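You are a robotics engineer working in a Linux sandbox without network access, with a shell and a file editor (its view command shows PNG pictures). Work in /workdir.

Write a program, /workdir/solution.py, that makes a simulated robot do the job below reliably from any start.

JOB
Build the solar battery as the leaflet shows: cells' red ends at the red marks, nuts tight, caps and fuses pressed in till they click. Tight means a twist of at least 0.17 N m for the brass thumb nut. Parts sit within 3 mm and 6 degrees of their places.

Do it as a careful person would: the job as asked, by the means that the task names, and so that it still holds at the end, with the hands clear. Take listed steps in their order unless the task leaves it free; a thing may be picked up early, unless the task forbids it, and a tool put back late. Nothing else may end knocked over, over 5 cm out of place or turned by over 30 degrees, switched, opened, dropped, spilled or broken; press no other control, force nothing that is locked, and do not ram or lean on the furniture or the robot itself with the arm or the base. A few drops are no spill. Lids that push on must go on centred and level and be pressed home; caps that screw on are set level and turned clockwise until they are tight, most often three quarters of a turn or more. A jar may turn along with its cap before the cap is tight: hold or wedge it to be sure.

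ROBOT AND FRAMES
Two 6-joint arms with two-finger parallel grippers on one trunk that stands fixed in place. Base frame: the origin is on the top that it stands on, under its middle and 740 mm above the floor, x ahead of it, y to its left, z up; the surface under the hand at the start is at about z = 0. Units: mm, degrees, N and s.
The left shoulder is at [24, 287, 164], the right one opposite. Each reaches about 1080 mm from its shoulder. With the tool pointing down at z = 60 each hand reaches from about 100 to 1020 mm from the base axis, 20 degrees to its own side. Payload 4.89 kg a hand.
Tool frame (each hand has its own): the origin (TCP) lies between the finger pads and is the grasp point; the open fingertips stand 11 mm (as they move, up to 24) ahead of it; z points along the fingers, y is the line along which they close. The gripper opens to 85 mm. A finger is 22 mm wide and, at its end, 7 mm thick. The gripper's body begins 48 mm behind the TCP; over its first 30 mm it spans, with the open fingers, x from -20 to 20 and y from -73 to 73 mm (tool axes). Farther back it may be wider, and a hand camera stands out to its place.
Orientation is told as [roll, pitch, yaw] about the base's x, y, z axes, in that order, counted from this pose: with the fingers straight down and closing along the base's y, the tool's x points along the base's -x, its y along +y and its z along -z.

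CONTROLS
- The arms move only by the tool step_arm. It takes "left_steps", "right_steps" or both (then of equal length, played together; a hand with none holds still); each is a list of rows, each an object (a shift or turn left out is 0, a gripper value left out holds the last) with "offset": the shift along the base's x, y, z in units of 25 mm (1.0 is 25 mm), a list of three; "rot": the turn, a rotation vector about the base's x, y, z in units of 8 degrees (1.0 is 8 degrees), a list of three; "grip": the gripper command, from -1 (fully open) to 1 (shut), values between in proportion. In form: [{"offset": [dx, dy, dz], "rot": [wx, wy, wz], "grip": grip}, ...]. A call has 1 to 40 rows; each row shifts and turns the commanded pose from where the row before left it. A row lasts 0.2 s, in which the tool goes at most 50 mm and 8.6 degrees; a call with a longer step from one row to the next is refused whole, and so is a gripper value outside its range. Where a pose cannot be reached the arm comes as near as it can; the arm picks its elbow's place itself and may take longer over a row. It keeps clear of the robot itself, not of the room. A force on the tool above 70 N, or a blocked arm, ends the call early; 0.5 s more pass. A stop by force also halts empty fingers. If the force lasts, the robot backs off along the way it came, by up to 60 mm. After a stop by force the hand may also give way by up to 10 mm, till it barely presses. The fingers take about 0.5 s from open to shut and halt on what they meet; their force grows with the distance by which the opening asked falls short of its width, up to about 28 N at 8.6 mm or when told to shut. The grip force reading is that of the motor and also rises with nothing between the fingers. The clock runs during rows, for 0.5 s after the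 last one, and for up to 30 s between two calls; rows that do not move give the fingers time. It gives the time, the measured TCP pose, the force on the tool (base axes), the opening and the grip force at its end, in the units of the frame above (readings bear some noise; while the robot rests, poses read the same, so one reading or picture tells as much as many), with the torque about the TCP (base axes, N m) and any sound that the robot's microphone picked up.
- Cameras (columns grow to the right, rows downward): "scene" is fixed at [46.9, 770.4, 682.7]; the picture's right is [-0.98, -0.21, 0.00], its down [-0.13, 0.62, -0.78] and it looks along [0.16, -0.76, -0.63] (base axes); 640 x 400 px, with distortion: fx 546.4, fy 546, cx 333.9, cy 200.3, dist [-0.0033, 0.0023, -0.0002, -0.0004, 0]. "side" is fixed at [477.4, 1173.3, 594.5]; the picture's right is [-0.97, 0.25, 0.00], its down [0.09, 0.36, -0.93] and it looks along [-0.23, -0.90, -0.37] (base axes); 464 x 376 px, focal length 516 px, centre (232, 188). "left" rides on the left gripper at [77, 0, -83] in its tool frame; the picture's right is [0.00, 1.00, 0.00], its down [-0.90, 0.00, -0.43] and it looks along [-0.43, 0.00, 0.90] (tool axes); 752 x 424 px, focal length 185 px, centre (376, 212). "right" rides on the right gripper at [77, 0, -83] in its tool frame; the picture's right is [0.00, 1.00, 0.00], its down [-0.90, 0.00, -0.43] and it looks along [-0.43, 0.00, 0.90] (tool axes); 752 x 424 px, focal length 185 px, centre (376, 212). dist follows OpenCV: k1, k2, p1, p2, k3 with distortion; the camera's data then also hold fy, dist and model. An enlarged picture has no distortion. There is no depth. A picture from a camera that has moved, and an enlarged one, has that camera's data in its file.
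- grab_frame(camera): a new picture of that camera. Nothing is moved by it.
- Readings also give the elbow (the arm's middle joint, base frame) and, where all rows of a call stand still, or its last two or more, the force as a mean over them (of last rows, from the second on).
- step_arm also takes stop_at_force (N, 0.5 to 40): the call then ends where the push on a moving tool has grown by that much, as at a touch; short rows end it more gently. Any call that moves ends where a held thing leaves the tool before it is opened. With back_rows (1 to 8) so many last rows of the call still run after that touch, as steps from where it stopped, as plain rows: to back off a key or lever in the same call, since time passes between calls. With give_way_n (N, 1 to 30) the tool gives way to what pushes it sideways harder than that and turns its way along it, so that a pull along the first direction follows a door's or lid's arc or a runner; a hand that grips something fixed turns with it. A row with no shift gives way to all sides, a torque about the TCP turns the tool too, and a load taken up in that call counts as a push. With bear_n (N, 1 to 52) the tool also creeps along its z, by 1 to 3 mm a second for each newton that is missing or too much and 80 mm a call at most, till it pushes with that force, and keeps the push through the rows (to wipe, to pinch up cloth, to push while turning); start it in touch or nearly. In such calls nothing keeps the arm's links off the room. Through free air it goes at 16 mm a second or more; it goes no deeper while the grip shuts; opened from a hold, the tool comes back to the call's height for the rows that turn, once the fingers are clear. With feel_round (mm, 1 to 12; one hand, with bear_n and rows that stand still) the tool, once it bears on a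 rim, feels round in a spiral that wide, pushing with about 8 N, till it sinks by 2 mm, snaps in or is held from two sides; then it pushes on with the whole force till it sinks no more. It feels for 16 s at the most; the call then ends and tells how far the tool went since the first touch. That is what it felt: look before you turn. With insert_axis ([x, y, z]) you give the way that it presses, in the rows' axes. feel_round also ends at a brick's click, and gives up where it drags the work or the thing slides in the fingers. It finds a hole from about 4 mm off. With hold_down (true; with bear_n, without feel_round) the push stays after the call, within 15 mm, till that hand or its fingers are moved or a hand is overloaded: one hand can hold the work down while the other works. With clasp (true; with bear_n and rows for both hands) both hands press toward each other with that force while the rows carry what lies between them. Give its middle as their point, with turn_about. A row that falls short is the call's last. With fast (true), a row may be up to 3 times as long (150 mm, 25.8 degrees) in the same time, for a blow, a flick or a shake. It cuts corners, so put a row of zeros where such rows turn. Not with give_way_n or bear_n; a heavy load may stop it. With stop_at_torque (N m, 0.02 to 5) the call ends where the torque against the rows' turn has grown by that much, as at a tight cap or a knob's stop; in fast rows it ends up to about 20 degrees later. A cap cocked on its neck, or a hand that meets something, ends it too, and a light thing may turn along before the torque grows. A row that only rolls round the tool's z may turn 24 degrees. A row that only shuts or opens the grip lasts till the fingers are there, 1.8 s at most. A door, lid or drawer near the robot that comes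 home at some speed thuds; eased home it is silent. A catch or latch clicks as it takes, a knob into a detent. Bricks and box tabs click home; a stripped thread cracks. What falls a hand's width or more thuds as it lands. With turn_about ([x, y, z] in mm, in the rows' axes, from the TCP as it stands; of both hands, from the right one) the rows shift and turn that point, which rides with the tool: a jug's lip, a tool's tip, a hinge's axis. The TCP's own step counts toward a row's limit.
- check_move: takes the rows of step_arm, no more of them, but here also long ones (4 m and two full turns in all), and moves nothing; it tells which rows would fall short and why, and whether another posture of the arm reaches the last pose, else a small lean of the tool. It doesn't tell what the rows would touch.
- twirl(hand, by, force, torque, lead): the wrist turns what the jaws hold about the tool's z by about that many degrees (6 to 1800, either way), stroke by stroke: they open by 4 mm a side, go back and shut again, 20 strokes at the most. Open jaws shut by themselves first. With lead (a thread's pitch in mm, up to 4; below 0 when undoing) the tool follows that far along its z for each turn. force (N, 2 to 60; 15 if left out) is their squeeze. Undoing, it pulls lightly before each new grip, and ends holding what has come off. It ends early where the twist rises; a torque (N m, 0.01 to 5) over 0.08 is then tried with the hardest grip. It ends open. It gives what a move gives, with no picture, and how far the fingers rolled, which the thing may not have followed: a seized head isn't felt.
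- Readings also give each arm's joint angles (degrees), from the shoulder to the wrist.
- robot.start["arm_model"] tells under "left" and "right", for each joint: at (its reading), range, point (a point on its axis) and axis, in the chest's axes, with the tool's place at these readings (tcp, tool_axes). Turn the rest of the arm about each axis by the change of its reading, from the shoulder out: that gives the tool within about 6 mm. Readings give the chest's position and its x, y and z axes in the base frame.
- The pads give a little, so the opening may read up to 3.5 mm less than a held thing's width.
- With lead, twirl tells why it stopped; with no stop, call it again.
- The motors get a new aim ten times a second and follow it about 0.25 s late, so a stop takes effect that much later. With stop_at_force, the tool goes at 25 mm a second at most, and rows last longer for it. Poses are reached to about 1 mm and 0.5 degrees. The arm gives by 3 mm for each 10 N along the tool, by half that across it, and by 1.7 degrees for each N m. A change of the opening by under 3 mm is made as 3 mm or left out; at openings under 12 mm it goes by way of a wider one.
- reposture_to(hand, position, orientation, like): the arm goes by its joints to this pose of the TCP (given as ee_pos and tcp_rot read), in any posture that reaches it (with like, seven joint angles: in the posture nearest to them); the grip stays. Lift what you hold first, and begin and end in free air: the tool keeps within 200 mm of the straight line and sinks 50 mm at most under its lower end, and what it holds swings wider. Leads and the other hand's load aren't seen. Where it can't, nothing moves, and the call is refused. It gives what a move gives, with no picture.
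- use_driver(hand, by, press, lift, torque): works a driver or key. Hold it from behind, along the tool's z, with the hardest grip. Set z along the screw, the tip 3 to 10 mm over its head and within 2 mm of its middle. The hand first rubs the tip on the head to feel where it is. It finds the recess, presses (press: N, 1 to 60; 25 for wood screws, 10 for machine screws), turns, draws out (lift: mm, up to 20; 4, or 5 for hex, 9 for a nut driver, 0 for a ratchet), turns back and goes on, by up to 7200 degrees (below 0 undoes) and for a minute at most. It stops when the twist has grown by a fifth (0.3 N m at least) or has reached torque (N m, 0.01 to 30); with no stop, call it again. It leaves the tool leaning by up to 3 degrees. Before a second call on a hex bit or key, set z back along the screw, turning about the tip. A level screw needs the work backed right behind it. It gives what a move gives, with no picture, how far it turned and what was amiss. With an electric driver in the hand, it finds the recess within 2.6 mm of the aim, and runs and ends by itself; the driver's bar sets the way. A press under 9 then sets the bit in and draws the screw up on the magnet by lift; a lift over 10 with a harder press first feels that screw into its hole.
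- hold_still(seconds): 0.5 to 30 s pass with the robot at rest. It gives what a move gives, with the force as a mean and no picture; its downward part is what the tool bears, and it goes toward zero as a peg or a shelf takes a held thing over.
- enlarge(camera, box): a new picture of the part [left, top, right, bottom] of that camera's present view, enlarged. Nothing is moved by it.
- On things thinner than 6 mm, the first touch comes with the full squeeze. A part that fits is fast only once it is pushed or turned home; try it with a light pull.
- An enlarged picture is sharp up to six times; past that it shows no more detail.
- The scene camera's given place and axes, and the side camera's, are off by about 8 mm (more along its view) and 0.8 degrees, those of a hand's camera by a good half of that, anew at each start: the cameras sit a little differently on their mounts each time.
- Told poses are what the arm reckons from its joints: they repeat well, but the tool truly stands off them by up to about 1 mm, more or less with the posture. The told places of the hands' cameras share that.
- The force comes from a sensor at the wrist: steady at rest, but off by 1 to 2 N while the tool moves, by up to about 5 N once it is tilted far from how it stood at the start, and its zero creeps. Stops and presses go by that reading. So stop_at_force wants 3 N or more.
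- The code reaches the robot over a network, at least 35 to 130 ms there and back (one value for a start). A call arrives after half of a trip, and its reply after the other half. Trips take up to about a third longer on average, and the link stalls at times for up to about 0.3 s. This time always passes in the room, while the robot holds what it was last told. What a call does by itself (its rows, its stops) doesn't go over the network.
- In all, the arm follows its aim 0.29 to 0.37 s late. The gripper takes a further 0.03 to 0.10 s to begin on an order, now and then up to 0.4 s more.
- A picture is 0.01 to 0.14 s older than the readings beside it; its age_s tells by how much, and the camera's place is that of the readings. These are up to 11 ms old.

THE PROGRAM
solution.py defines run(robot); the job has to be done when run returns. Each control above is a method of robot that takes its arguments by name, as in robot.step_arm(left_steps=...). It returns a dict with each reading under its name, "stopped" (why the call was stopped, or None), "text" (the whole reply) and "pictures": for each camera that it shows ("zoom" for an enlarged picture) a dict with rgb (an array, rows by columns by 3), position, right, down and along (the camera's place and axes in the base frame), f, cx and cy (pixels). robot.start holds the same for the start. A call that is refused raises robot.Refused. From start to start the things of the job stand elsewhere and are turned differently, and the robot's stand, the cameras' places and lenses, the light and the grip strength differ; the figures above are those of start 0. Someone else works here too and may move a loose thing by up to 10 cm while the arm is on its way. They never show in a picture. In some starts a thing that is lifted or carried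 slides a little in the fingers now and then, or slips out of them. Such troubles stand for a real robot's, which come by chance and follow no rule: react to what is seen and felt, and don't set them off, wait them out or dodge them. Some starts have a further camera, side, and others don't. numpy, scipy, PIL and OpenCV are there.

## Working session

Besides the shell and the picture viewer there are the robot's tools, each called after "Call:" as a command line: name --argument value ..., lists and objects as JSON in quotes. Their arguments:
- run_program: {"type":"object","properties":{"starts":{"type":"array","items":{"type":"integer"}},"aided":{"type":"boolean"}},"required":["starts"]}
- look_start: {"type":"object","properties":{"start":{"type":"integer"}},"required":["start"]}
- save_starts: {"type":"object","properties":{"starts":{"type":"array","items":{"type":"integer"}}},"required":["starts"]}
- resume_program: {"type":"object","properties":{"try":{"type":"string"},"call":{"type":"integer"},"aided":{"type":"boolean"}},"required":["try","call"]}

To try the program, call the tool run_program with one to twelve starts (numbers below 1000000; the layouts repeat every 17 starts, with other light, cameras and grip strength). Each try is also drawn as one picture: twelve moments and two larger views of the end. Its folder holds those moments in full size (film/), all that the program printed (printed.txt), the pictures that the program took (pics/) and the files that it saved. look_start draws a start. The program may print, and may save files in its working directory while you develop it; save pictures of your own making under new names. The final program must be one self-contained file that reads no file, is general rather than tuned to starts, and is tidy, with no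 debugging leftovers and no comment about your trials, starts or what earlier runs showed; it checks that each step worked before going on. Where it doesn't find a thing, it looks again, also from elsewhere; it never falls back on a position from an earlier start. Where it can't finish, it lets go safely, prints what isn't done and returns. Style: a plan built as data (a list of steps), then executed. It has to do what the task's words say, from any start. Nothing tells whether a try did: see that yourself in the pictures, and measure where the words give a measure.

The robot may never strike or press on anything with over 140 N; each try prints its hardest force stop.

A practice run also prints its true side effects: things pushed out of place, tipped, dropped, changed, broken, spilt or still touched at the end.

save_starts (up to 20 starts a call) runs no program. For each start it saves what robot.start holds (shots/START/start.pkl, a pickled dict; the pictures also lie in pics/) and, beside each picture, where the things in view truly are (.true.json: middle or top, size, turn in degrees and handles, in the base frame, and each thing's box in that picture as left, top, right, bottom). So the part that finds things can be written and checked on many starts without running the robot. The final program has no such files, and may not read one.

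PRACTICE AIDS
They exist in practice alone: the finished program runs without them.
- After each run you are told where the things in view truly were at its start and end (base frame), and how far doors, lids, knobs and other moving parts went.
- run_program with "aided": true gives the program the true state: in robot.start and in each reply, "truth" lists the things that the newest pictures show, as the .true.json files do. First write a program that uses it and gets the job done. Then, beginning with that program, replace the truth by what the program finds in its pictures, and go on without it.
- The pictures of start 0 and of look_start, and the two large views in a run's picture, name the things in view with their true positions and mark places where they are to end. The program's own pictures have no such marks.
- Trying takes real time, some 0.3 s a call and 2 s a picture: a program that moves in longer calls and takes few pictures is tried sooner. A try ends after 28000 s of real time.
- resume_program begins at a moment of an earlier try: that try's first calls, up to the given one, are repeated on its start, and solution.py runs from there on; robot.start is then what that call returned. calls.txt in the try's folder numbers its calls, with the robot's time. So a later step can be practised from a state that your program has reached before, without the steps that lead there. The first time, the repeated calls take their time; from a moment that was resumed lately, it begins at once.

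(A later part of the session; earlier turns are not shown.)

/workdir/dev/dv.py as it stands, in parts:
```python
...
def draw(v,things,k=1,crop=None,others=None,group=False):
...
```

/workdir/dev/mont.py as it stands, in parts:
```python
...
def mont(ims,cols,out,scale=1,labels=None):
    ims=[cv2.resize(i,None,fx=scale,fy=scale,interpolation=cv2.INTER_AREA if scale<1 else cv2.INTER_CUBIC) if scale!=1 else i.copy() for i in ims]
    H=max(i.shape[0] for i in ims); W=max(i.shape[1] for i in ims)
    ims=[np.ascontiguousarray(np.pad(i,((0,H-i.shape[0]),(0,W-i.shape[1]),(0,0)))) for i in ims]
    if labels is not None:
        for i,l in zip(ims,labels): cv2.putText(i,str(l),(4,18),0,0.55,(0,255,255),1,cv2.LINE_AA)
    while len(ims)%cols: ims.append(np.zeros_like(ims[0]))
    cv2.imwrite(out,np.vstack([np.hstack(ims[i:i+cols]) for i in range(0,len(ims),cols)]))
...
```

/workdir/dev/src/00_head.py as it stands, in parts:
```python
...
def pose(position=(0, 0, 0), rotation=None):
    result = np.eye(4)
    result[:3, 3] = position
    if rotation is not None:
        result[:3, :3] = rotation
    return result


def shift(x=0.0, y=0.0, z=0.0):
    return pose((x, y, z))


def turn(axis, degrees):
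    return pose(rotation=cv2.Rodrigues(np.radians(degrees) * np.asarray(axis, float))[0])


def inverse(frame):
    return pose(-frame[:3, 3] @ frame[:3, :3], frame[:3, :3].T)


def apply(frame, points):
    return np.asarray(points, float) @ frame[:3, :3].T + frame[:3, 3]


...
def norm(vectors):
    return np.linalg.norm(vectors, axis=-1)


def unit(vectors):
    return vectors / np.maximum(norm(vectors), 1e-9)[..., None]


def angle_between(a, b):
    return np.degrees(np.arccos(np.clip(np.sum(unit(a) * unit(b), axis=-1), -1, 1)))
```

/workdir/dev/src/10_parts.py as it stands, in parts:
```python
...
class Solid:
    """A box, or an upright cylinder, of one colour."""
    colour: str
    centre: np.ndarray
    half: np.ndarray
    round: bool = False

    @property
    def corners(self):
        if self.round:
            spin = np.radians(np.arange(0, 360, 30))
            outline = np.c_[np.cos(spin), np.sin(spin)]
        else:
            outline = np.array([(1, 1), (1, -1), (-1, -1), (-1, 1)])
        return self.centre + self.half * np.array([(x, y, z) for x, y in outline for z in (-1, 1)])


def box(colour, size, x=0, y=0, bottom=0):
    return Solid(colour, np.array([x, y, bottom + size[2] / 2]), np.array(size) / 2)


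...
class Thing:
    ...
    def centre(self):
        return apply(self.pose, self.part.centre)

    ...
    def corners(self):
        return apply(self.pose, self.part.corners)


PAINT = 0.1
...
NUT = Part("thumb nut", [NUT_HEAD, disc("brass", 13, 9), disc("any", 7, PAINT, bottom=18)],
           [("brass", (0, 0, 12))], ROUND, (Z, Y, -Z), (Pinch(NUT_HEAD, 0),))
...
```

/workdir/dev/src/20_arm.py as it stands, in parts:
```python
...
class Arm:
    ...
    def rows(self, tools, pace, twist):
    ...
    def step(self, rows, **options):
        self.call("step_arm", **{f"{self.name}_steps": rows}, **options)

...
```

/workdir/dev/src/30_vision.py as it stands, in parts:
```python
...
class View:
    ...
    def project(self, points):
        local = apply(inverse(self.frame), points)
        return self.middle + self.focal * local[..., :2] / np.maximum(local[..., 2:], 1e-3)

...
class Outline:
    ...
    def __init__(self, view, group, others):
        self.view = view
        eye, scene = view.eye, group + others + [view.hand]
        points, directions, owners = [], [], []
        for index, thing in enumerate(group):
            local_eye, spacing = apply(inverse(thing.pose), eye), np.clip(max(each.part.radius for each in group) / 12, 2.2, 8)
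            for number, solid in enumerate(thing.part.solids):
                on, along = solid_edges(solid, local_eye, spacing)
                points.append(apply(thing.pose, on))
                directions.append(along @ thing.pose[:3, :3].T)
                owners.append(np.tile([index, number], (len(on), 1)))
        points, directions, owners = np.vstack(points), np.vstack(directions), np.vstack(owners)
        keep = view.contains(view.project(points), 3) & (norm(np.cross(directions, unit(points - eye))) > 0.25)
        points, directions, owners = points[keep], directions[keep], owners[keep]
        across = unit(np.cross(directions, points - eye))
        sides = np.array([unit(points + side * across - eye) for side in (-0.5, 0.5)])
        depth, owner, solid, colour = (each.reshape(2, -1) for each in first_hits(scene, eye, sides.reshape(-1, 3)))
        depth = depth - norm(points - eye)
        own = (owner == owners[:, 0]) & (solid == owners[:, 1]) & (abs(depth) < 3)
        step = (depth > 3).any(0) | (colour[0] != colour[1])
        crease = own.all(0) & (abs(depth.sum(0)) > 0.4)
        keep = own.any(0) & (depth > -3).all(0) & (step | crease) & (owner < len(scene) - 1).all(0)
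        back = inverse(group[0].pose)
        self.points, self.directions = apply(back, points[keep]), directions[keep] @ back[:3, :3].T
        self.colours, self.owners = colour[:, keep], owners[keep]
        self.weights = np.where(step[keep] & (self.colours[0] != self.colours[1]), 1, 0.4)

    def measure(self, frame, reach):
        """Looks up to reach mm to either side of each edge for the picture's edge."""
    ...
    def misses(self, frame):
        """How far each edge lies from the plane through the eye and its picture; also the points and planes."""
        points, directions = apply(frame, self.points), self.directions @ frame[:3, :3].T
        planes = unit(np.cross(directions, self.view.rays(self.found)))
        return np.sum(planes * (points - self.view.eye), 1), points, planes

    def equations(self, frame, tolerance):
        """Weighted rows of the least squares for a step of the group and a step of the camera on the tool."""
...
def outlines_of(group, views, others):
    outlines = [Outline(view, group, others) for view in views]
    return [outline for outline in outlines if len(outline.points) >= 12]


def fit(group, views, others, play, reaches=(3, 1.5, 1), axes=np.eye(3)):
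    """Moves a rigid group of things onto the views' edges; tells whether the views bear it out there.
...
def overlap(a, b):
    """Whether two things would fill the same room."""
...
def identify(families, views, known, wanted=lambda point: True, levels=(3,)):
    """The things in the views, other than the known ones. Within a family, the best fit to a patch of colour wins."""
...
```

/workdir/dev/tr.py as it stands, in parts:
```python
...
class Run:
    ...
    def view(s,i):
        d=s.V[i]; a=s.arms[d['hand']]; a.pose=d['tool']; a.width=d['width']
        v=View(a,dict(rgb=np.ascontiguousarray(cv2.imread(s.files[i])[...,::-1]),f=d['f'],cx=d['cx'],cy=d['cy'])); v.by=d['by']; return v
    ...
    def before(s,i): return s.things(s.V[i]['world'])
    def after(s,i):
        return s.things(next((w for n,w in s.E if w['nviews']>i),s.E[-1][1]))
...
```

Call:
run_program --starts '[1,5,7,11,13,16]'

```text
start 1: the program ran to its end; ended at 238 s after 116 calls; force stops 0; side effects: none; picture: runs/016_start1/film.png
truly, at the start (base frame, mm): battery base middle [373.0, 371.0, 51.0], turned 156.0 degrees; blue battery cell middle [450.0, 725.0, 52.0], turned -90.0 degrees; blue battery cell middle [450.0, 645.0, 52.0], turned -90.0 degrees; blue battery cell middle [454.0, 551.0, 52.0], turned -104.0 degrees; red busbar middle [325.0, 615.0, 11.0], turned 0.0 degrees; orange busbar middle [325.0, 735.0, 11.0], turned 0.0 degrees; orange busbar middle [306.0, 543.0, 11.0], turned 26.0 degrees; black busbar middle [325.0, 675.0, 11.0], turned 0.0 degrees; white clamp bar middle [365.0, 85.0, 11.0], turned 0.0 degrees; clear terminal guard middle [365.0, -25.0, 41.0], turned 0.0 degrees; brass thumb nut middle [64.0, 706.0, 9.0], turned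 64.0 degrees; brass thumb nut middle [140.0, 698.0, 9.0], turned 36.0 degrees; brass thumb nut middle [255.0, 596.0, 15.0], turned -18.0 degrees; brass thumb nut middle [152.0, 550.0, 9.0], turned 17.0 degrees; brass thumb nut middle [154.0, 166.0, 9.0], turned -50.0 degrees; brass thumb nut middle [292.0, 140.0, 15.0], turned 90.0 degrees
truly, at the end (base frame, mm): battery base middle [373.0, 371.0, 51.0], turned 156.0 degrees; blue battery cell middle [450.0, 725.0, 52.0], turned -90.0 degrees; blue battery cell middle [450.0, 645.0, 52.0], turned -90.0 degrees; blue battery cell middle [454.0, 551.0, 52.0], turned -104.0 degrees; red busbar middle [325.0, 615.0, 11.0], turned 0.0 degrees; orange busbar middle [325.0, 735.0, 11.0], turned 0.0 degrees; orange busbar middle [306.0, 543.0, 11.0], turned 26.0 degrees; black busbar middle [325.0, 675.0, 11.0], turned 0.0 degrees; white clamp bar middle [365.0, 85.0, 11.0], turned 0.0 degrees; clear terminal guard middle [365.0, -25.0, 41.0], turned 0.0 degrees; brass thumb nut middle [64.0, 706.0, 9.0], turned 64.0 degrees; brass thumb nut middle [140.0, 698.0, 9.0], turned 36.0 degrees; brass thumb nut middle [255.0, 596.0, 15.0], turned -18.0 degrees; brass thumb nut middle [152.0, 550.0, 9.0], turned 17.0 degrees; brass thumb nut middle [154.0, 166.0, 9.0], turned -50.0 degrees; brass thumb nut middle [292.0, 140.0, 15.0], turned 90.0 degrees
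[c116] real 262 cpu 36 MB 151 robot 238.20

start 5: the program ran to its end; ended at 273 s after 129 calls; force stops 0; side effects: none; picture: runs/016_start5/film.png
truly, at the start (base frame, mm): battery base middle [399.0, 55.0, 51.0], turned -91.0 degrees; blue battery cell middle [427.0, 433.0, 52.0], turned 87.0 degrees; blue battery cell middle [450.0, 345.0, 52.0], turned -90.0 degrees; blue battery cell middle [450.0, 265.0, 52.0], turned -90.0 degrees; red busbar middle [354.0, 259.0, 11.0], turned -135.0 degrees; orange busbar middle [325.0, 435.0, 11.0], turned 0.0 degrees; orange busbar middle [284.0, 140.0, 5.0], turned -142.0 degrees; black busbar middle [325.0, 375.0, 11.0], turned 0.0 degrees; white clamp bar middle [365.0, -215.0, 11.0], turned 0.0 degrees; clear terminal guard middle [365.0, -325.0, 41.0], turned 0.0 degrees; brass thumb nut middle [188.0, 458.0, 11.0], turned 74.0 degrees; brass thumb nut middle [259.0, 393.0, 15.0], turned 147.0 degrees; brass thumb nut middle [139.0, 240.0, 9.0], turned 16.0 degrees; brass thumb nut middle [182.0, 193.0, 9.0], turned -173.0 degrees; brass thumb nut middle [163.0, -127.0, 9.0], turned 67.0 degrees; brass thumb nut middle [292.0, -160.0, 15.0], turned 90.0 degrees
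truly, at the end (base frame, mm): battery base middle [399.0, 55.0, 51.0], turned -91.0 degrees; blue battery cell middle [427.0, 433.0, 52.0], turned 87.0 degrees; blue battery cell middle [450.0, 345.0, 52.0], turned -90.0 degrees; blue battery cell middle [450.0, 265.0, 52.0], turned -90.0 degrees; red busbar middle [354.0, 259.0, 11.0], turned -135.0 degrees; orange busbar middle [325.0, 435.0, 11.0], turned 0.0 degrees; orange busbar middle [284.0, 140.0, 5.0], turned -142.0 degrees; black busbar middle [325.0, 375.0, 11.0], turned 0.0 degrees; white clamp bar middle [365.0, -215.0, 11.0], turned 0.0 degrees; clear terminal guard middle [365.0, -325.0, 41.0], turned 0.0 degrees; brass thumb nut middle [188.0, 458.0, 11.0], turned 74.0 degrees; brass thumb nut middle [259.0, 393.0, 15.0], turned 147.0 degrees; brass thumb nut middle [139.0, 240.0, 9.0], turned 16.0 degrees; brass thumb nut middle [182.0, 193.0, 9.0], turned -173.0 degrees; brass thumb nut middle [163.0, -127.0, 9.0], turned 67.0 degrees; brass thumb nut middle [292.0, -160.0, 15.0], turned 90.0 degrees
[c129] real 289 cpu 33 MB 157 robot 272.60

start 7: the program ran to its end; ended at 243 s after 120 calls; force stops 0; side effects: none; picture: runs/016_start7/film.png
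truly, at the start (base frame, mm): battery base middle [394.0, 256.0, 51.0], turned -91.0 degrees; blue battery cell middle [432.0, 616.0, 52.0], turned -86.0 degrees; blue battery cell middle [450.0, 545.0, 52.0], turned -90.0 degrees; blue battery cell middle [450.0, 465.0, 52.0], turned -90.0 degrees; red busbar middle [325.0, 515.0, 11.0], turned 0.0 degrees; orange busbar middle [325.0, 635.0, 11.0], turned 0.0 degrees; orange busbar middle [276.0, 335.0, 5.0], turned -143.0 degrees; black busbar middle [325.0, 575.0, 11.0], turned 0.0 degrees; white clamp bar middle [365.0, -15.0, 11.0], turned 0.0 degrees; clear terminal guard middle [365.0, -125.0, 41.0], turned 0.0 degrees; brass thumb nut middle [67.0, 605.0, 9.0], turned -108.0 degrees; brass thumb nut middle [159.0, 621.0, 9.0], turned 60.0 degrees; brass thumb nut middle [261.0, 530.0, 15.0], turned -64.0 degrees; brass thumb nut middle [190.0, 415.0, 11.0], turned 122.0 degrees; brass thumb nut middle [240.0, 40.0, 15.0], turned 90.0 degrees; brass thumb nut middle [292.0, 40.0, 15.0], turned 90.0 degrees
truly, at the end (base frame, mm): battery base middle [394.0, 256.0, 51.0], turned -91.0 degrees; blue battery cell middle [432.0, 616.0, 52.0], turned -86.0 degrees; blue battery cell middle [450.0, 545.0, 52.0], turned -90.0 degrees; blue battery cell middle [450.0, 465.0, 52.0], turned -90.0 degrees; red busbar middle [325.0, 515.0, 11.0], turned 0.0 degrees; orange busbar middle [325.0, 635.0, 11.0], turned 0.0 degrees; orange busbar middle [276.0, 335.0, 5.0], turned -143.0 degrees; black busbar middle [325.0, 575.0, 11.0], turned 0.0 degrees; white clamp bar middle [365.0, -15.0, 11.0], turned 0.0 degrees; clear terminal guard middle [365.0, -125.0, 41.0], turned 0.0 degrees; brass thumb nut middle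 [67.0, 605.0, 9.0], turned -108.0 degrees; brass thumb nut middle [159.0, 621.0, 9.0], turned 60.0 degrees; brass thumb nut middle [261.0, 530.0, 15.0], turned -64.0 degrees; brass thumb nut middle [190.0, 415.0, 11.0], turned 122.0 degrees; brass thumb nut middle [240.0, 40.0, 15.0], turned 90.0 degrees; brass thumb nut middle [292.0, 40.0, 15.0], turned 90.0 degrees
[c120] real 265 cpu 30 MB 152 robot 243.50

start 11: the program ran to its end; ended at 287 s after 138 calls; force stops 0; side effects: none; picture: runs/016_start11/film.png
truly, at the start (base frame, mm): battery base middle [390.0, -60.0, 51.0], turned -90.0 degrees; blue battery cell middle [450.0, 325.0, 52.0], turned -90.0 degrees; blue battery cell middle [450.0, 245.0, 52.0], turned -90.0 degrees; blue battery cell middle [450.0, 165.0, 52.0], turned -90.0 degrees; red busbar middle [282.0, -4.0, 5.0], turned 78.0 degrees; orange busbar middle [325.0, 335.0, 11.0], turned 0.0 degrees; orange busbar middle [325.0, 155.0, 11.0], turned 0.0 degrees; black busbar middle [325.0, 275.0, 11.0], turned 0.0 degrees; white clamp bar middle [365.0, -315.0, 11.0], turned 0.0 degrees; clear terminal guard middle [365.0, -425.0, 41.0], turned 0.0 degrees; brass thumb nut middle [188.0, 383.0, 11.0], turned -105.0 degrees; brass thumb nut middle [245.0, 301.0, 15.0], turned 88.0 degrees; brass thumb nut middle [237.0, 249.0, 15.0], turned 174.0 degrees; brass thumb nut middle [152.0, 90.0, 9.0], turned 42.0 degrees; brass thumb nut middle [240.0, -260.0, 15.0], turned 90.0 degrees; brass thumb nut middle [292.0, -260.0, 15.0], turned 90.0 degrees
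truly, at the end (base frame, mm): battery base middle [390.0, -60.0, 51.0], turned -90.0 degrees; blue battery cell middle [450.0, 325.0, 52.0], turned -90.0 degrees; blue battery cell middle [450.0, 245.0, 52.0], turned -90.0 degrees; blue battery cell middle [450.0, 165.0, 52.0], turned -90.0 degrees; red busbar middle [282.0, -4.0, 5.0], turned 78.0 degrees; orange busbar middle [325.0, 335.0, 11.0], turned 0.0 degrees; orange busbar middle [325.0, 155.0, 11.0], turned 0.0 degrees; black busbar middle [325.0, 275.0, 11.0], turned 0.0 degrees; white clamp bar middle [365.0, -315.0, 11.0], turned 0.0 degrees; clear terminal guard middle [365.0, -425.0, 41.0], turned 0.0 degrees; brass thumb nut middle [188.0, 383.0, 11.0], turned -105.0 degrees; brass thumb nut middle [245.0, 301.0, 15.0], turned 88.0 degrees; brass thumb nut middle [237.0, 249.0, 15.0], turned 174.0 degrees; brass thumb nut middle [240.0, -260.0, 15.0], turned 90.0 degrees; brass thumb nut middle [292.0, -260.0, 15.0], turned 90.0 degrees; red post cap middle [344.0, -260.0, 16.0], turned 90.0 degrees
[c138] real 353 cpu 63 MB 157 robot 287.10

start 13: the program ran to its end; ended at 270 s after 125 calls; force stops 0; side effects: none; picture: runs/016_start13/film.png
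truly, at the start (base frame, mm): battery base middle [311.0, -83.0, 51.0], turned -9.0 degrees; blue battery cell middle [450.0, 325.0, 52.0], turned -90.0 degrees; blue battery cell middle [450.0, 245.0, 52.0], turned -90.0 degrees; blue battery cell middle [450.0, 165.0, 52.0], turned -90.0 degrees; red busbar middle [326.0, 145.0, 11.0], turned 20.0 degrees; orange busbar middle [325.0, 335.0, 11.0], turned 0.0 degrees; orange busbar middle [277.0, 58.0, 5.0], turned 105.0 degrees; black busbar middle [325.0, 275.0, 11.0], turned 0.0 degrees; white clamp bar middle [365.0, -315.0, 11.0], turned 0.0 degrees; clear terminal guard middle [365.0, -425.0, 41.0], turned 0.0 degrees; brass thumb nut middle [252.0, 368.0, 15.0], turned 119.0 degrees; brass thumb nut middle [125.0, 291.0, 9.0], turned -161.0 degrees; brass thumb nut middle [74.0, 160.0, 9.0], turned -79.0 degrees; brass thumb nut middle [262.0, 194.0, 15.0], turned 111.0 degrees; brass thumb nut middle [306.0, -268.0, 15.0], turned 19.0 degrees; red post cap middle [344.0, -260.0, 16.0], turned 90.0 degrees
truly, at the end (base frame, mm): battery base middle [311.0, -83.0, 51.0], turned -9.0 degrees; blue battery cell middle [450.0, 325.0, 52.0], turned -90.0 degrees; blue battery cell middle [450.0, 245.0, 52.0], turned -90.0 degrees; blue battery cell middle [450.0, 165.0, 52.0], turned -90.0 degrees; red busbar middle [326.0, 145.0, 11.0], turned 20.0 degrees; orange busbar middle [325.0, 335.0, 11.0], turned 0.0 degrees; orange busbar middle [277.0, 58.0, 5.0], turned 105.0 degrees; black busbar middle [325.0, 275.0, 11.0], turned 0.0 degrees; white clamp bar middle [365.0, -315.0, 11.0], turned 0.0 degrees; clear terminal guard middle [365.0, -425.0, 41.0], turned 0.0 degrees; brass thumb nut middle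 [252.0, 368.0, 15.0], turned 119.0 degrees; brass thumb nut middle [125.0, 291.0, 9.0], turned -161.0 degrees; brass thumb nut middle [74.0, 160.0, 9.0], turned -79.0 degrees; brass thumb nut middle [262.0, 194.0, 15.0], turned 111.0 degrees; brass thumb nut middle [101.0, -166.0, 9.0], turned 164.0 degrees; brass thumb nut middle [306.0, -268.0, 15.0], turned 19.0 degrees
[c125] real 300 cpu 41 MB 157 robot 269.40

start 16: the program ran to its end; ended at 277 s after 133 calls; force stops 0; side effects: none; picture: runs/016_start16/film.png
truly, at the start (base frame, mm): battery base middle [328.0, -50.0, 51.0], turned 92.0 degrees; blue battery cell middle [450.0, 325.0, 52.0], turned -90.0 degrees; blue battery cell middle [450.0, 245.0, 52.0], turned -90.0 degrees; blue battery cell middle [460.0, 170.0, 52.0], turned 64.0 degrees; red busbar middle [325.0, 215.0, 11.0], turned 0.0 degrees; orange busbar middle [325.0, 335.0, 11.0], turned 0.0 degrees; orange busbar middle [325.0, 155.0, 11.0], turned 0.0 degrees; black busbar middle [325.0, 275.0, 11.0], turned 0.0 degrees; white clamp bar middle [365.0, -315.0, 11.0], turned 0.0 degrees; clear terminal guard middle [365.0, -425.0, 41.0], turned 0.0 degrees; brass thumb nut middle [175.0, 353.0, 9.0], turned 108.0 degrees; brass thumb nut middle [170.0, 274.0, 9.0], turned 59.0 degrees; brass thumb nut middle [240.0, 215.0, 15.0], turned 90.0 degrees; brass thumb nut middle [183.0, 131.0, 9.0], turned -14.0 degrees; brass thumb nut middle [243.0, -219.0, 10.0], turned -143.0 degrees; brass thumb nut middle [292.0, -260.0, 15.0], turned 90.0 degrees
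truly, at the end (base frame, mm): battery base middle [328.0, -50.0, 51.0], turned 92.0 degrees; blue battery cell middle [450.0, 325.0, 52.0], turned -90.0 degrees; blue battery cell middle [450.0, 245.0, 52.0], turned -90.0 degrees; blue battery cell middle [460.0, 170.0, 52.0], turned 64.0 degrees; red busbar middle [325.0, 215.0, 11.0], turned 0.0 degrees; orange busbar middle [325.0, 335.0, 11.0], turned 0.0 degrees; orange busbar middle [325.0, 155.0, 11.0], turned 0.0 degrees; black busbar middle [325.0, 275.0, 11.0], turned 0.0 degrees; white clamp bar middle [365.0, -315.0, 11.0], turned 0.0 degrees; clear terminal guard middle [365.0, -425.0, 41.0], turned 0.0 degrees; brass thumb nut middle [175.0, 353.0, 9.0], turned 108.0 degrees; brass thumb nut middle [170.0, 274.0, 9.0], turned 59.0 degrees; brass thumb nut middle [240.0, 215.0, 15.0], turned 90.0 degrees; brass thumb nut middle [183.0, 131.0, 9.0], turned -14.0 degrees; brass thumb nut middle [243.0, -219.0, 10.0], turned -143.0 degrees; brass thumb nut middle [292.0, -260.0, 15.0], turned 90.0 degrees
[c133] real 307 cpu 42 MB 157 robot 276.60
```

```bash
cd /workdir/dev
cat > bench.py <<'E'
from tr import *
RUNS=['016_start%d'%s for s in (1,5,7,11,13,16)]
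def pairs(R):
    """look pairs with the loose thing they were aimed at"""
    i=0
    while i<len(R.V)-1:
        if R.V[i]['by']=='look' and R.V[i+1]['by']=='look':
            V=[R.view(i),R.view(i+1)]; A,L=R.before(i)
            t=min(L,key=lambda t:sum(norm(v.project(t.centre)-v.size/2) for v in V))
            yield i,V,t,A,[x for x in L if x is not t]; i+=2
        else: i+=1
E
cat > t9.py <<'E'
from bench import *
ims=[];lab=[]
for n in RUNS:
    R=Run(n); txt={}
    for i,V,t,A,L in pairs(R):
        txt.setdefault(t.part.name,[]).append(f'{t.centre[0]:.0f},{t.centre[1]:.0f},{t.centre[2]:.0f} t{t.tilt:.0f} q{t.support:.2f}')
        if t.part.radius<30 and (t.part is not NUT or t.tilt>8):
            ims.append(draw(V[1],[],1,(t.centre,95))); lab.append(f'{n[9:]}/{i} {t.part.name[:8]}')
    print(n,{k:v for k,v in txt.items() if k not in('cell',)})
mont(ims,8,'/workdir/view/m.png',1,lab)
E
python3 t9.py
```

```text
016_start1 {'orange busbar': ['326,735,10 t0 q0.85', '306,542,11 t0 q0.81'], 'thumb nut': ['64,706,9 t0 q0.87', '140,698,9 t0 q0.82', '255,596,15 t0 q0.73', '151,550,8 t0 q0.69', '154,166,8 t0 q0.77', '291,139,15 t0 q0.74'], 'black busbar': ['326,674,10 t0 q0.82'], 'red busbar': ['325,614,11 t0 q0.82'], 'yellow fuse': ['479,213,7 t90 q0.50'], 'black cap': ['391,192,11 t0 q0.66'], 'green fuse': ['447,140,24 t0 q0.58'], 'red cap': ['344,139,15 t0 q0.66'], 'clamp bar': ['364,84,13 t0 q0.67'], 'guard': ['365,-25,38 t0 q0.79']}
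016_start5 {'thumb nut': ['189,458,9 t90 q0.57', '260,393,13 t0 q0.73', '183,192,7 t0 q0.66', '163,-127,8 t0 q0.73', '292,-159,15 t0 q0.81'], 'orange busbar': ['326,435,11 t0 q0.84', '284,140,6 t0 q0.67'], 'black busbar': ['326,375,11 t0 q0.74'], 'red busbar': ['355,259,11 t0 q0.67'], 'black cap': ['424,188,19 t90 q0.55', '396,-159,13 t0 q0.71', '430,-491,13 t90 q0.53'], 'yellow fuse': ['505,-115,4 t90 q0.55'], 'green fuse': ['437,-119,8 t112 q0.67'], 'red cap': ['344,-159,13 t0 q0.75'], 'clamp bar': ['365,-214,12 t0 q0.79'], 'guard': ['365,-324,37 t0 q0.81']}
016_start7 {'orange busbar': ['325,635,12 t0 q0.85', '276,335,7 t0 q0.72'], 'thumb nut': ['159,621,8 t0 q0.77', '67,605,7 t0 q0.87', '261,530,14 t0 q0.79', '190,414,9 t90 q0.66', '240,41,15 t0 q0.77', '291,40,13 t0 q0.78'], 'black busbar': ['325,575,11 t0 q0.78'], 'red busbar': ['325,515,11 t0 q0.82'], 'yellow fuse': ['496,146,3 t90 q0.59'], 'red cap': ['344,39,15 t0 q0.69'], 'green fuse': ['449,38,20 t0 q0.59'], 'black cap': ['417,20,14 t0 q0.66'], 'clamp bar': ['365,-15,10 t0 q0.78'], 'guard': ['365,-127,38 t0 q0.64']}
016_start11 {'thumb nut': ['188,383,8 t90 q0.64', '245,301,13 t0 q0.81', '237,249,14 t0 q0.67', '152,90,8 t0 q0.75', '239,-260,15 t0 q0.67', '291,-261,16 t0 q0.78'], 'orange busbar': ['325,335,11 t0 q0.83', '325,155,12 t0 q0.82'], 'black busbar': ['325,275,12 t0 q0.79'], 'clamp bar': ['550,39,11 t90 q0.48', '363,-312,9 t84 q0.55'], 'red busbar': ['281,-4,6 t0 q0.73'], 'yellow fuse': ['501,-162,4 t90 q0.55'], 'green fuse': ['448,-261,19 t0 q0.61'], 'black cap': ['394,-261,15 t0 q0.57', '320,-509,13 t90 q0.50', '329,-560,13 t90 q0.49', '433,-605,13 t90 q0.48'], 'red cap': ['342,-261,15 t0 q0.68'], 'guard': ['363,-425,39 t0 q0.79']}
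016_start13 {'thumb nut': ['252,368,14 t0 q0.76', '126,292,9 t0 q0.82', '262,194,14 t0 q0.72', '73,160,7 t0 q0.57', '102,-166,9 t0 q0.84', '306,-268,15 t0 q0.77'], 'orange busbar': ['325,335,11 t0 q0.79', '277,58,6 t0 q0.85'], 'black busbar': ['325,275,11 t0 q0.75'], 'red busbar': ['326,145,10 t0 q0.72'], 'clamp bar': ['549,66,12 t90 q0.46', '371,-315,12 t0 q0.48'], 'green fuse': ['438,-216,8 t106 q0.70'], 'yellow fuse': ['492,-260,23 t6 q0.70'], 'red cap': ['344,-260,15 t0 q0.76'], 'black cap': ['390,-270,15 t0 q0.63'], 'guard': ['364,-425,38 t0 q0.79']}
016_start16 {'thumb nut': ['175,353,8 t0 q0.72', '170,275,9 t0 q0.78', '240,215,15 t0 q0.73', '183,131,8 t0 q0.73', '244,-219,9 t0 q0.70', '292,-259,16 t0 q0.78'], 'orange busbar': ['325,335,12 t0 q0.83', '325,155,12 t0 q0.81'], 'black busbar': ['325,275,11 t0 q0.73'], 'red busbar': ['325,215,12 t0 q0.78'], 'clamp bar': ['544,28,12 t90 q0.49', '365,-314,13 t0 q0.68'], 'red cap': ['553,-100,24 t101 q0.53', '361,-274,14 t0 q0.72'], 'yellow fuse': ['492,-165,6 t90 q0.55'], 'black cap': ['555,-211,21 t100 q0.48', '418,-243,15 t0 q0.61'], 'green fuse': ['449,-260,16 t0 q0.46'], 'guard': ['365,-424,40 t0 q0.83']}
```

View /workdir/view/m.png

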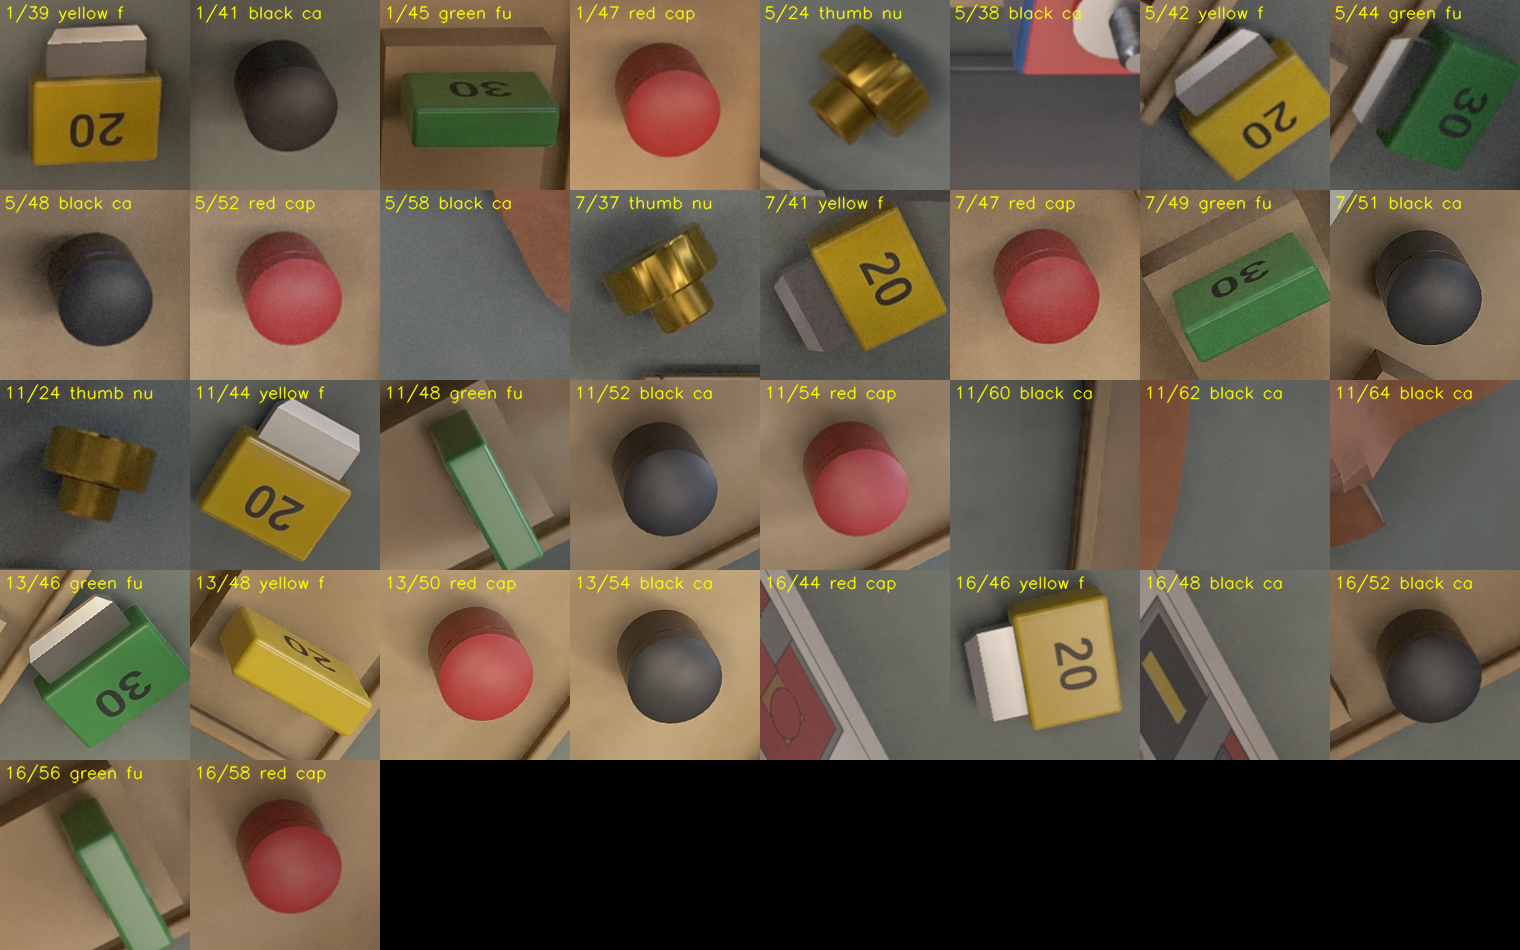

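```bash
cd /workdir/dev; python3 - <<'E'
p='src/10_parts.py'; s=open(p).read()
s=s.replace('''    """A box, or an upright cylinder, of one colour."""''','''    """A box, or an upright cylinder, of one colour. bevel: the radius to which its edges are rounded."""''')
s=s.replace('''    round: bool = False

''','''    round: bool = False
    bevel: float = 0.0

''')
s=s.replace('''def box(colour, size, x=0, y=0, bottom=0):
    return Solid(colour, np.array([x, y, bottom + size[2] / 2]), np.array(size) / 2)''','''def box(colour, size, x=0, y=0, bottom=0, bevel=0):
    return Solid(colour, np.array([x, y, bottom + size[2] / 2]), np.array(size) / 2, False, bevel)''')
open(p,'w').write(s)
p='src/30_vision.py'; s=open(p).read()
s=s.replace('''        back = inverse(group[0].pose)
        self.points, self.directions = apply(back, points[keep]), directions[keep] @ back[:3, :3].T
        self.colours, self.owners = colour[:, keep], owners[keep]
        self.weights = np.where(step[keep] & (self.colours[0] != self.colours[1]), 1, 0.4)
''','''        bevels = np.array([group[index].part.solids[number].bevel for index, number in owners])
        axes = np.array([thing.pose[:3, :3] for thing in group])[owners[:, 0]]
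        inward = across * (own[1] * 1 - own[0])[:, None] * (abs(across[:, None] @ axes).sum(-1) - 1)
        points = points + bevels[:, None] * inward
        back = inverse(group[0].pose)
        self.points, self.directions = apply(back, points[keep]), directions[keep] @ back[:3, :3].T
        self.colours, self.owners, self.inward, self.crease = colour[:, keep], owners[keep], inward[keep], own.all(0)[keep]
        self.weights = np.where(step & (colour[0] != colour[1]), 1, np.where(own.all(0) & (bevels > 0), 0.1, 0.4))[keep]
''')
open(p,'w').write(s)
E
cat > ba.py <<'E'
"""bundle adjustment of a part's dimensions: ba.py PARTNAME[,PARTNAME..]"""
from bench import *
def adjust(inst,parts,free=None,rounds=4,prior=1.0,bevel=()):
    ns=len(parts[0].solids); S0=np.array([np.r_[s.centre,s.half,s.bevel] for s in parts[0].solids])
    for it in range(rounds):
        H=np.zeros((7*ns,7*ns)); g=np.zeros(7*ns); sup=[]
        for t,V,O,play in inst:
            fit([t],V,O,play,(1.5,1)); sup.append(t.support); Js=[];Jp=[];W=[]
            for o in outlines_of([t],V,O):
                o.measure(t.pose,1.3 if it<2 else 1); m,pts,pl=o.misses(t.pose); rows,w=o.equations(t.pose,0.6 if it<2 else .35); wt=np.linalg.norm(rows[:,:3],axis=1)
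                n=pl@t.pose[:3,:3]; J=np.zeros((len(m),ns,7))
                for k,(ow,q) in enumerate(zip(o.owners[:,1],o.points)):
                    s=t.part.solids[ow]; u=np.clip((q-s.centre)/s.half,-1,1); J[k,ow,:3]=n[k]; J[k,ow,3:6]=n[k]*u
                    if s.round: J[k,ow,3]=J[k,ow,3]+J[k,ow,4]; J[k,ow,4]=0
                    if s.half[2]<PAINT: J[k,ow,5]=0
                    J[k,ow,6]=o.inward[k]@pl[k] if ow in bevel else 0
                Js.append(J.reshape(len(m),-1)*wt[:,None]); Jp.append(rows[:,:6]); W.append(w)
            if not Js: continue
            Js,Jp,W=np.vstack(Js),np.vstack(Jp),np.concatenate(W); Pp=np.linalg.inv(Jp.T@Jp+np.diag(1/np.array(play,float)**2)); C=Js.T@Jp
            H+=Js.T@Js-C@Pp@C.T; g+=Js.T@W-C@Pp@Jp.T@W
        S=np.array([np.r_[s.centre,s.half,s.bevel] for s in parts[0].solids]); sig=np.full((ns,7),prior); sig[:,6]=2
        sig[:,:2]=np.where(S0[:,:2]==0,1e-3,prior); Pn=np.diag(1/sig.ravel()**2)
        d=np.linalg.solve(H+Pn,g+Pn@(S0-S).ravel()).reshape(ns,7); err=np.sqrt(np.diag(np.linalg.inv(H+Pn))).reshape(ns,7)
        for p in parts:
            for s,r in zip(p.solids,S+d):
                s.centre[:]=r[:3]; s.half[:]=r[3:6]; s.bevel=max(r[6],0)
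                if s.round: s.half[1]=s.half[0]
        print('support',np.round(np.percentile(sup,[0,25,50,100]),2),end='; ')
    print(len(inst))
    for s,e in zip(parts[0].solids,err): print(f'  {s.colour:7} size {np.round(2*s.half,1)} xy {s.centre[:2].round(1)} z {s.centre[2]-s.half[2]:.1f}..{s.centre[2]+s.half[2]:.1f} bevel {s.bevel:.1f} err {e[2:6].round(1)}')
def levelled(t,z=None):
    up=max(np.array(t.part.rests)@t.pose[:3,:3].T,key=lambda e:e[2]); t.pose=shift(*t.centre)@turn(unit(np.cross(up,Z)),angle_between(up,Z))@shift(*-t.centre)@t.pose
    if z is not None: t.pose=shift(z=z-t.corners[:,2].min())@t.pose
if __name__=='__main__':
    for arg in sys.argv[1:]:
        parts=[p for n,p in PARTS.items() if arg in n and not(arg=='bar' and 'bus' in n)]; inst=[]
        for p in parts:
            for s in p.solids: s.centre=s.centre.astype(float); s.half=s.half.astype(float)
        for n in RUNS+(['014_start0','015_start0','015_start3','015_start12'] if arg=='cell' else []):
            R=Run(n)
            if arg=='base':
                for h in('left','right'): inst.append((R.after(30)[0][0],[R.view(i) for i,v in enumerate(R.V) if v['by']=='calibrate' and v['hand']==h],[],(2,2,.2,.1,.1,2)))
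                continue
            for i,V,t,A,L in pairs(R):
                if t.part not in parts or t.centre[2]>60 or t.centre[0]>530: continue
                r=identify([[t.part]],V,A+[x for x in L if not overlap(x,t)],lambda p:norm((p-t.centre)[:2])<t.part.radius+18)
                if not r or r[0].support<.5: print('miss',n,i,end='; '); continue
                t=r[0]; lv=t.tilt<2; z=min((0,6),key=lambda z:abs(z-t.corners[:,2].min()))
                if 'fuse' in arg: inst.append((t,V,A+L,(2,2,2,3,3,3)))
                elif lv: levelled(t,z); inst.append((t,V,A+L,(2,2,.4,.05,.05,2)))
        print(arg); adjust(inst,parts,bevel={'cell':(0,),'busbar':(0,),'fuse':(0,1),'guard':(0,1),'base':(0,1,6,7,12),'bar':(0,)}.get(arg,()),prior=3 if arg in('fuse','guard') else 1,rounds=8 if arg in('fuse','guard') else 4)
E
python3 ba.py cell busbar bar nut cap fuse guard base
```

```text
miss 016_start5 28; miss 014_start0 28; miss 014_start0 34; miss 014_start0 40; miss 015_start0 28; miss 015_start0 40; miss 015_start3 28; miss 015_start3 34; miss 015_start3 40; miss 015_start3 42; miss 015_start12 28; miss 015_start12 40; cell
support [0.52 0.61 0.63 0.69]; /workdir/dev/ba.py:22: RuntimeWarning: divide by zero encountered in divide
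  sig[:,:2]=np.where(S0[:,:2]==0,1e-3,prior); Pn=np.diag(1/sig.ravel()**2)
/workdir/dev/ba.py:23: RuntimeWarning: invalid value encountered in matmul
  d=np.linalg.solve(H+Pn,g+Pn@(S0-S).ravel()).reshape(ns,7); err=np.sqrt(np.diag(np.linalg.inv(H+Pn))).reshape(ns,7)
Traceback (most recent call last):
  File "/workdir/dev/ba.py", line 51, in <module>
    print(arg); adjust(inst,parts,bevel={'cell':(0,),'busbar':(0,),'fuse':(0,1),'guard':(0,1),'base':(0,1,6,7,12),'bar':(0,)}.get(arg,()),prior=3 if arg in('fuse','guard') else 1,rounds=8 if arg in('fuse','guard') else 4)
                ~~~~~~^^^^^^^^^^^^^^^^^^^^^^^^^^^^^^^^^^^^^^^^^^^^^^^^^^^^^^^^^^^^^^^^^^^^^^^^^^^^^^^^^^^^^^^^^^^^^^^^^^^^^^^^^^^^^^^^^^^^^^^^^^^^^^^^^^^^^^^^^^^^^^^^^^^^^^^^^^^^^^^^^^^^^^^^^^^^^^^^^^^^^^^^^^^^^^^^^^^^^^^
  File "/workdir/dev/ba.py", line 8, in adjust
    fit([t],V,O,play,(1.5,1)); sup.append(t.support); Js=[];Jp=[];W=[]
    ~~~^^^^^^^^^^^^^^^^^^^^^^
  File "/workdir/dev/src/30_vision.py", line 284, in fit
    outlines = outlines_of(group, views, others)
  File "/workdir/dev/src/30_vision.py", line 270, in outlines_of
    outlines = [Outline(view, group, others) for view in views]
                ~~~~~~~^^^^^^^^^^^^^^^^^^^^^
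  File "/workdir/dev/src/30_vision.py", line 187, in __init__
    on, along = solid_edges(solid, local_eye, spacing)
                ~~~~~~~~~~~^^^^^^^^^^^^^^^^^^^^^^^^^^^
  File "/workdir/dev/src/30_vision.py", line 95, in solid_edges
    return solid.centre + solid.half * np.vstack([each[0] for each in edges]), np.vstack([each[1] for each in edges])
                                       ~~~~~~~~~^^^^^^^^^^^^^^^^^^^^^^^^^^^^^
ValueError: need at least one array to concatenate
```

```bash
cd /workdir/dev; sed -i 's/np.full((ns,7),prior)/np.full((ns,7),float(prior))/; s/or t.centre\[2\]>60/or t.centre[2]>53/' ba.py; python3 ba.py cell busbar bar nut cap fuse guard base 2>&1 | cut -c1-250
```

```text
miss 016_start5 28; cell
support [0.52 0.61 0.63 0.69]; support [0.56 0.72 0.73 0.77]; support [0.6  0.76 0.76 0.81]; support [0.63 0.73 0.73 0.8 ]; 18
  blue    size [ 33.9 100.   74.9] xy [0. 0.] z 0.2..75.2 bevel 2.0 err [0.2 0.1 0.1 0.2]
  red     size [31.3 32.6  0.1] xy [  0.  -32.2] z 75.7..75.8 bevel 0.0 err [0.1 0.  0.  1. ]
  steel   size [18.2 18.2  3. ] xy [ -0. -33.] z 77.8..80.8 bevel 0.0 err [0.1 0.  1.  1. ]
  any     size [ 5.8  5.8 10.4] xy [ -0. -33.] z 79.8..90.2 bevel 0.0 err [0.1 0.  1.  0.1]
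  black   size [30.7 32.3  0.1] xy [-0.  32.1] z 75.8..75.9 bevel 0.0 err [0.1 0.  0.  1. ]
  steel   size [18.1 18.1  3. ] xy [-0.  32.9] z 77.8..80.8 bevel 0.0 err [0.1 0.  1.  1. ]
  any     size [ 5.8  5.8 10.4] xy [ 0. 33.] z 79.7..90.1 bevel 0.0 err [0.1 0.  1.  0.1]
busbar
support [0.72 0.79 0.81 0.88]; support [0.85 0.88 0.9  0.94]; support [0.88 0.91 0.93 0.96]; support [0.85 0.9  0.92 0.96]; 24
  red     size [23.8 18.9 10.1] xy [-0.  0.] z -0.3..9.8 bevel 2.1 err [0.1 0.  0.  0.1]
  copper  size [70.2 18.2  2.3] xy [ 0. -0.] z 0.9..3.2 bevel 0.0 err [0.1 0.  0.  1. ]
  any     size [7.3 7.3 0.1] xy [-26.  -0.] z 2.2..2.3 bevel 0.0 err [0.1 0.  1.  1. ]
  any     size [7.2 7.2 0.1] xy [26.  0.] z 1.9..2.0 bevel 0.0 err [0.1 0.  1.  1. ]
miss 016_start11 56; bar
support [0.68 0.7  0.75 0.76]; support [0.64 0.67 0.71 0.74]; support [0.65 0.66 0.71 0.74]; support [0.61 0.61 0.67 0.7 ]; 5
  white   size [225.5  18.1  10.1] xy [-0.  0.] z 0.0..10.1 bevel 0.0 err [0.2 0.1 0.1 0.3]
  any     size [6.6 6.6 0.1] xy [-104.    0.] z 10.0..10.1 bevel 0.0 err [1. 1. 1. 1.]
  any     size [6.6 6.6 0.1] xy [104.   0.] z 10.0..10.1 bevel 0.0 err [1. 1. 1. 1.]
nut
support [0.64 0.8  0.83 0.86]; support [0.65 0.79 0.82 0.86]; support [0.65 0.8  0.82 0.86]; support [0.65 0.8  0.82 0.86]; 32
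  brass   size [23.1 23.1  8.4] xy [ 0. -0.] z 9.9..18.3 bevel 0.0 err [0.1 0.  1.  0. ]
  brass   size [13. 13.  9.] xy [0. 0.] z 0.0..9.0 bevel 0.0 err [1. 1. 1. 1.]
  any     size [7.  7.  0.1] xy [0. 0.] z 18.0..18.1 bevel 0.0 err [1. 1. 1. 1.]
miss 016_start5 38; miss 016_start5 58; miss 016_start11 60; miss 016_start11 62; miss 016_start11 64; cap
support [0.69 0.75 0.76 0.81]; support [0.74 0.79 0.82 0.89]; support [0.74 0.78 0.82 0.89]; support [0.74 0.79 0.82 0.89]; 12
  red     size [19.9 19.9 17.3] xy [0. 0.] z 2.2..19.5 bevel 0.0 err [0.1 0.  1.  0.1]
  any     size [7.  7.  0.1] xy [0. 0.] z -0.1..0.0 bevel 0.0 err [1. 1. 1. 1.]
miss 016_start1 39; miss 016_start5 44; miss 016_start7 41; miss 016_start16 46; fuse
support [0.55 0.67 0.68 0.75]; support [0.62 0.69 0.73 0.85]; support [0.68 0.74 0.77 0.88]; support [0.71 0.77 0.8  0.88]; support [0.71 0.76 0.8  0.89]; support [0.71 0.75 0.8  0.89]; support [0.71 0.77 0.81 0.91]; support [0.66 0.7  0.78 0.88]; 8
  green   size [29.   8.8 21. ] xy [-0. -0.] z 0.6..21.6 bevel 1.7 err [0.7 0.  0.  0. ]
  steel   size [22.   3.  11.5] xy [0. 0.] z -11.5..0.0 bevel 0.0 err [3. 3. 3. 3.]
guard
support [0.65 0.73 0.81 0.83]; support [0.76 0.78 0.85 0.89]; support [0.8  0.81 0.86 0.92]; support [0.81 0.83 0.87 0.94]; support [0.81 0.83 0.87 0.95]; support [0.82 0.83 0.87 0.95]; support [0.82 0.83 0.87 0.95]; support [0.82 0.83 0.87 0.95]; 6
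  black   size [59.1 15.2 20.6] xy [0. 0.] z 51.3..71.9 bevel 2.5 err [0.2 0.1 0.1 0.2]
  clear   size [267.5 123.8  51.3] xy [-0. -0.] z -1.5..49.7 bevel 0.0 err [1.  0.1 0.  1. ]
base
support [0.8  0.82 0.84 0.87]; support [0.75 0.78 0.79 0.82]; support [0.78 0.81 0.82 0.84]; support [0.78 0.81 0.82 0.84]; 12
  red     size [ 42.2 116.   11.8] xy [-109.    0.] z 72.4..84.1 bevel 0.4 err [0.1 0.  0.  0.1]
  grey    size [ 45.6 123.5  36.1] xy [-111.1    0. ] z 36.0..72.1 bevel 0.1 err [0.7 0.1 0.1 0.7]
  brass   size [17.9 17.9  3.9] xy [-104.  -33.] z 84.2..88.0 bevel 0.0 err [0.1 0.  1.  0.1]
  brass   size [ 5.7  5.7 12.6] xy [-104.   -32.9] z 88.0..100.6 bevel 0.0 err [0.7 0.1 1.  0.7]
  any     size [ 5.  5. 11.] xy [-103.9   -0. ] z 83.5..94.5 bevel 0.0 err [0.1 0.  1.  0.1]
  black   size [23.   3.7  0.1] xy [-109.   36.] z 84.0..84.1 bevel 0.0 err [1. 1. 1. 1.]
  black   size [ 42.1 116.   11.9] xy [109.1   0. ] z 72.2..84.1 bevel 0.5 err [0.1 0.  0.  0.1]
  grey    size [ 45.1 123.4  35.9] xy [110.9   0. ] z 36.0..71.9 bevel 0.0 err [0.7 0.  0.1 0.7]
  brass   size [18.  18.   3.8] xy [104.  33.] z 84.3..88.1 bevel 0.0 err [0.1 0.  1.  0.1]
  brass   size [ 5.7  5.7 13. ] xy [103.8  33. ] z 88.0..101.0 bevel 0.0 err [0.7 0.1 1.  0.7]
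  any     size [ 4.9  4.9 11.1] xy [104.3   0. ] z 83.3..94.4 bevel 0.0 err [0.1 0.  1.  0.1]
  black   size [23.   3.7  0.1] xy [109. -36.] z 84.0..84.1 bevel 0.0 err [1. 1. 1. 1.]
  grey    size [267.  124.1  32.8] xy [-0. -0.] z 4.0..36.8 bevel 0.8 err [0.2 0.4 0.1 0.5]
  any     size [3.520e+01 1.012e+02 1.000e-01] xy [-52.   0.] z 36.0..36.1 bevel 0.0 err [1. 1. 1. 1.]
  any     size [3.520e+01 1.012e+02 1.000e-01] xy [0. 0.] z 36.0..36.1 bevel 0.0 err [1. 1. 1. 1.]
  any     size [3.520e+01 1.012e+02 1.000e-01] xy [52.  0.] z 36.0..36.1 bevel 0.0 err [1. 1. 1. 1.]
  red     size [34.  11.4  0.1] xy [-52.  -56.3] z 36.0..36.1 bevel 0.0 err [1. 1. 1. 1.]
  red     size [34.  11.4  0.1] xy [ 0.  56.3] z 36.0..36.1 bevel 0.0 err [1. 1. 1. 1.]
  red     size [34.  11.4  0.1] xy [ 52.  -56.3] z 36.0..36.1 bevel 0.0 err [1. 1. 1. 1.]
```

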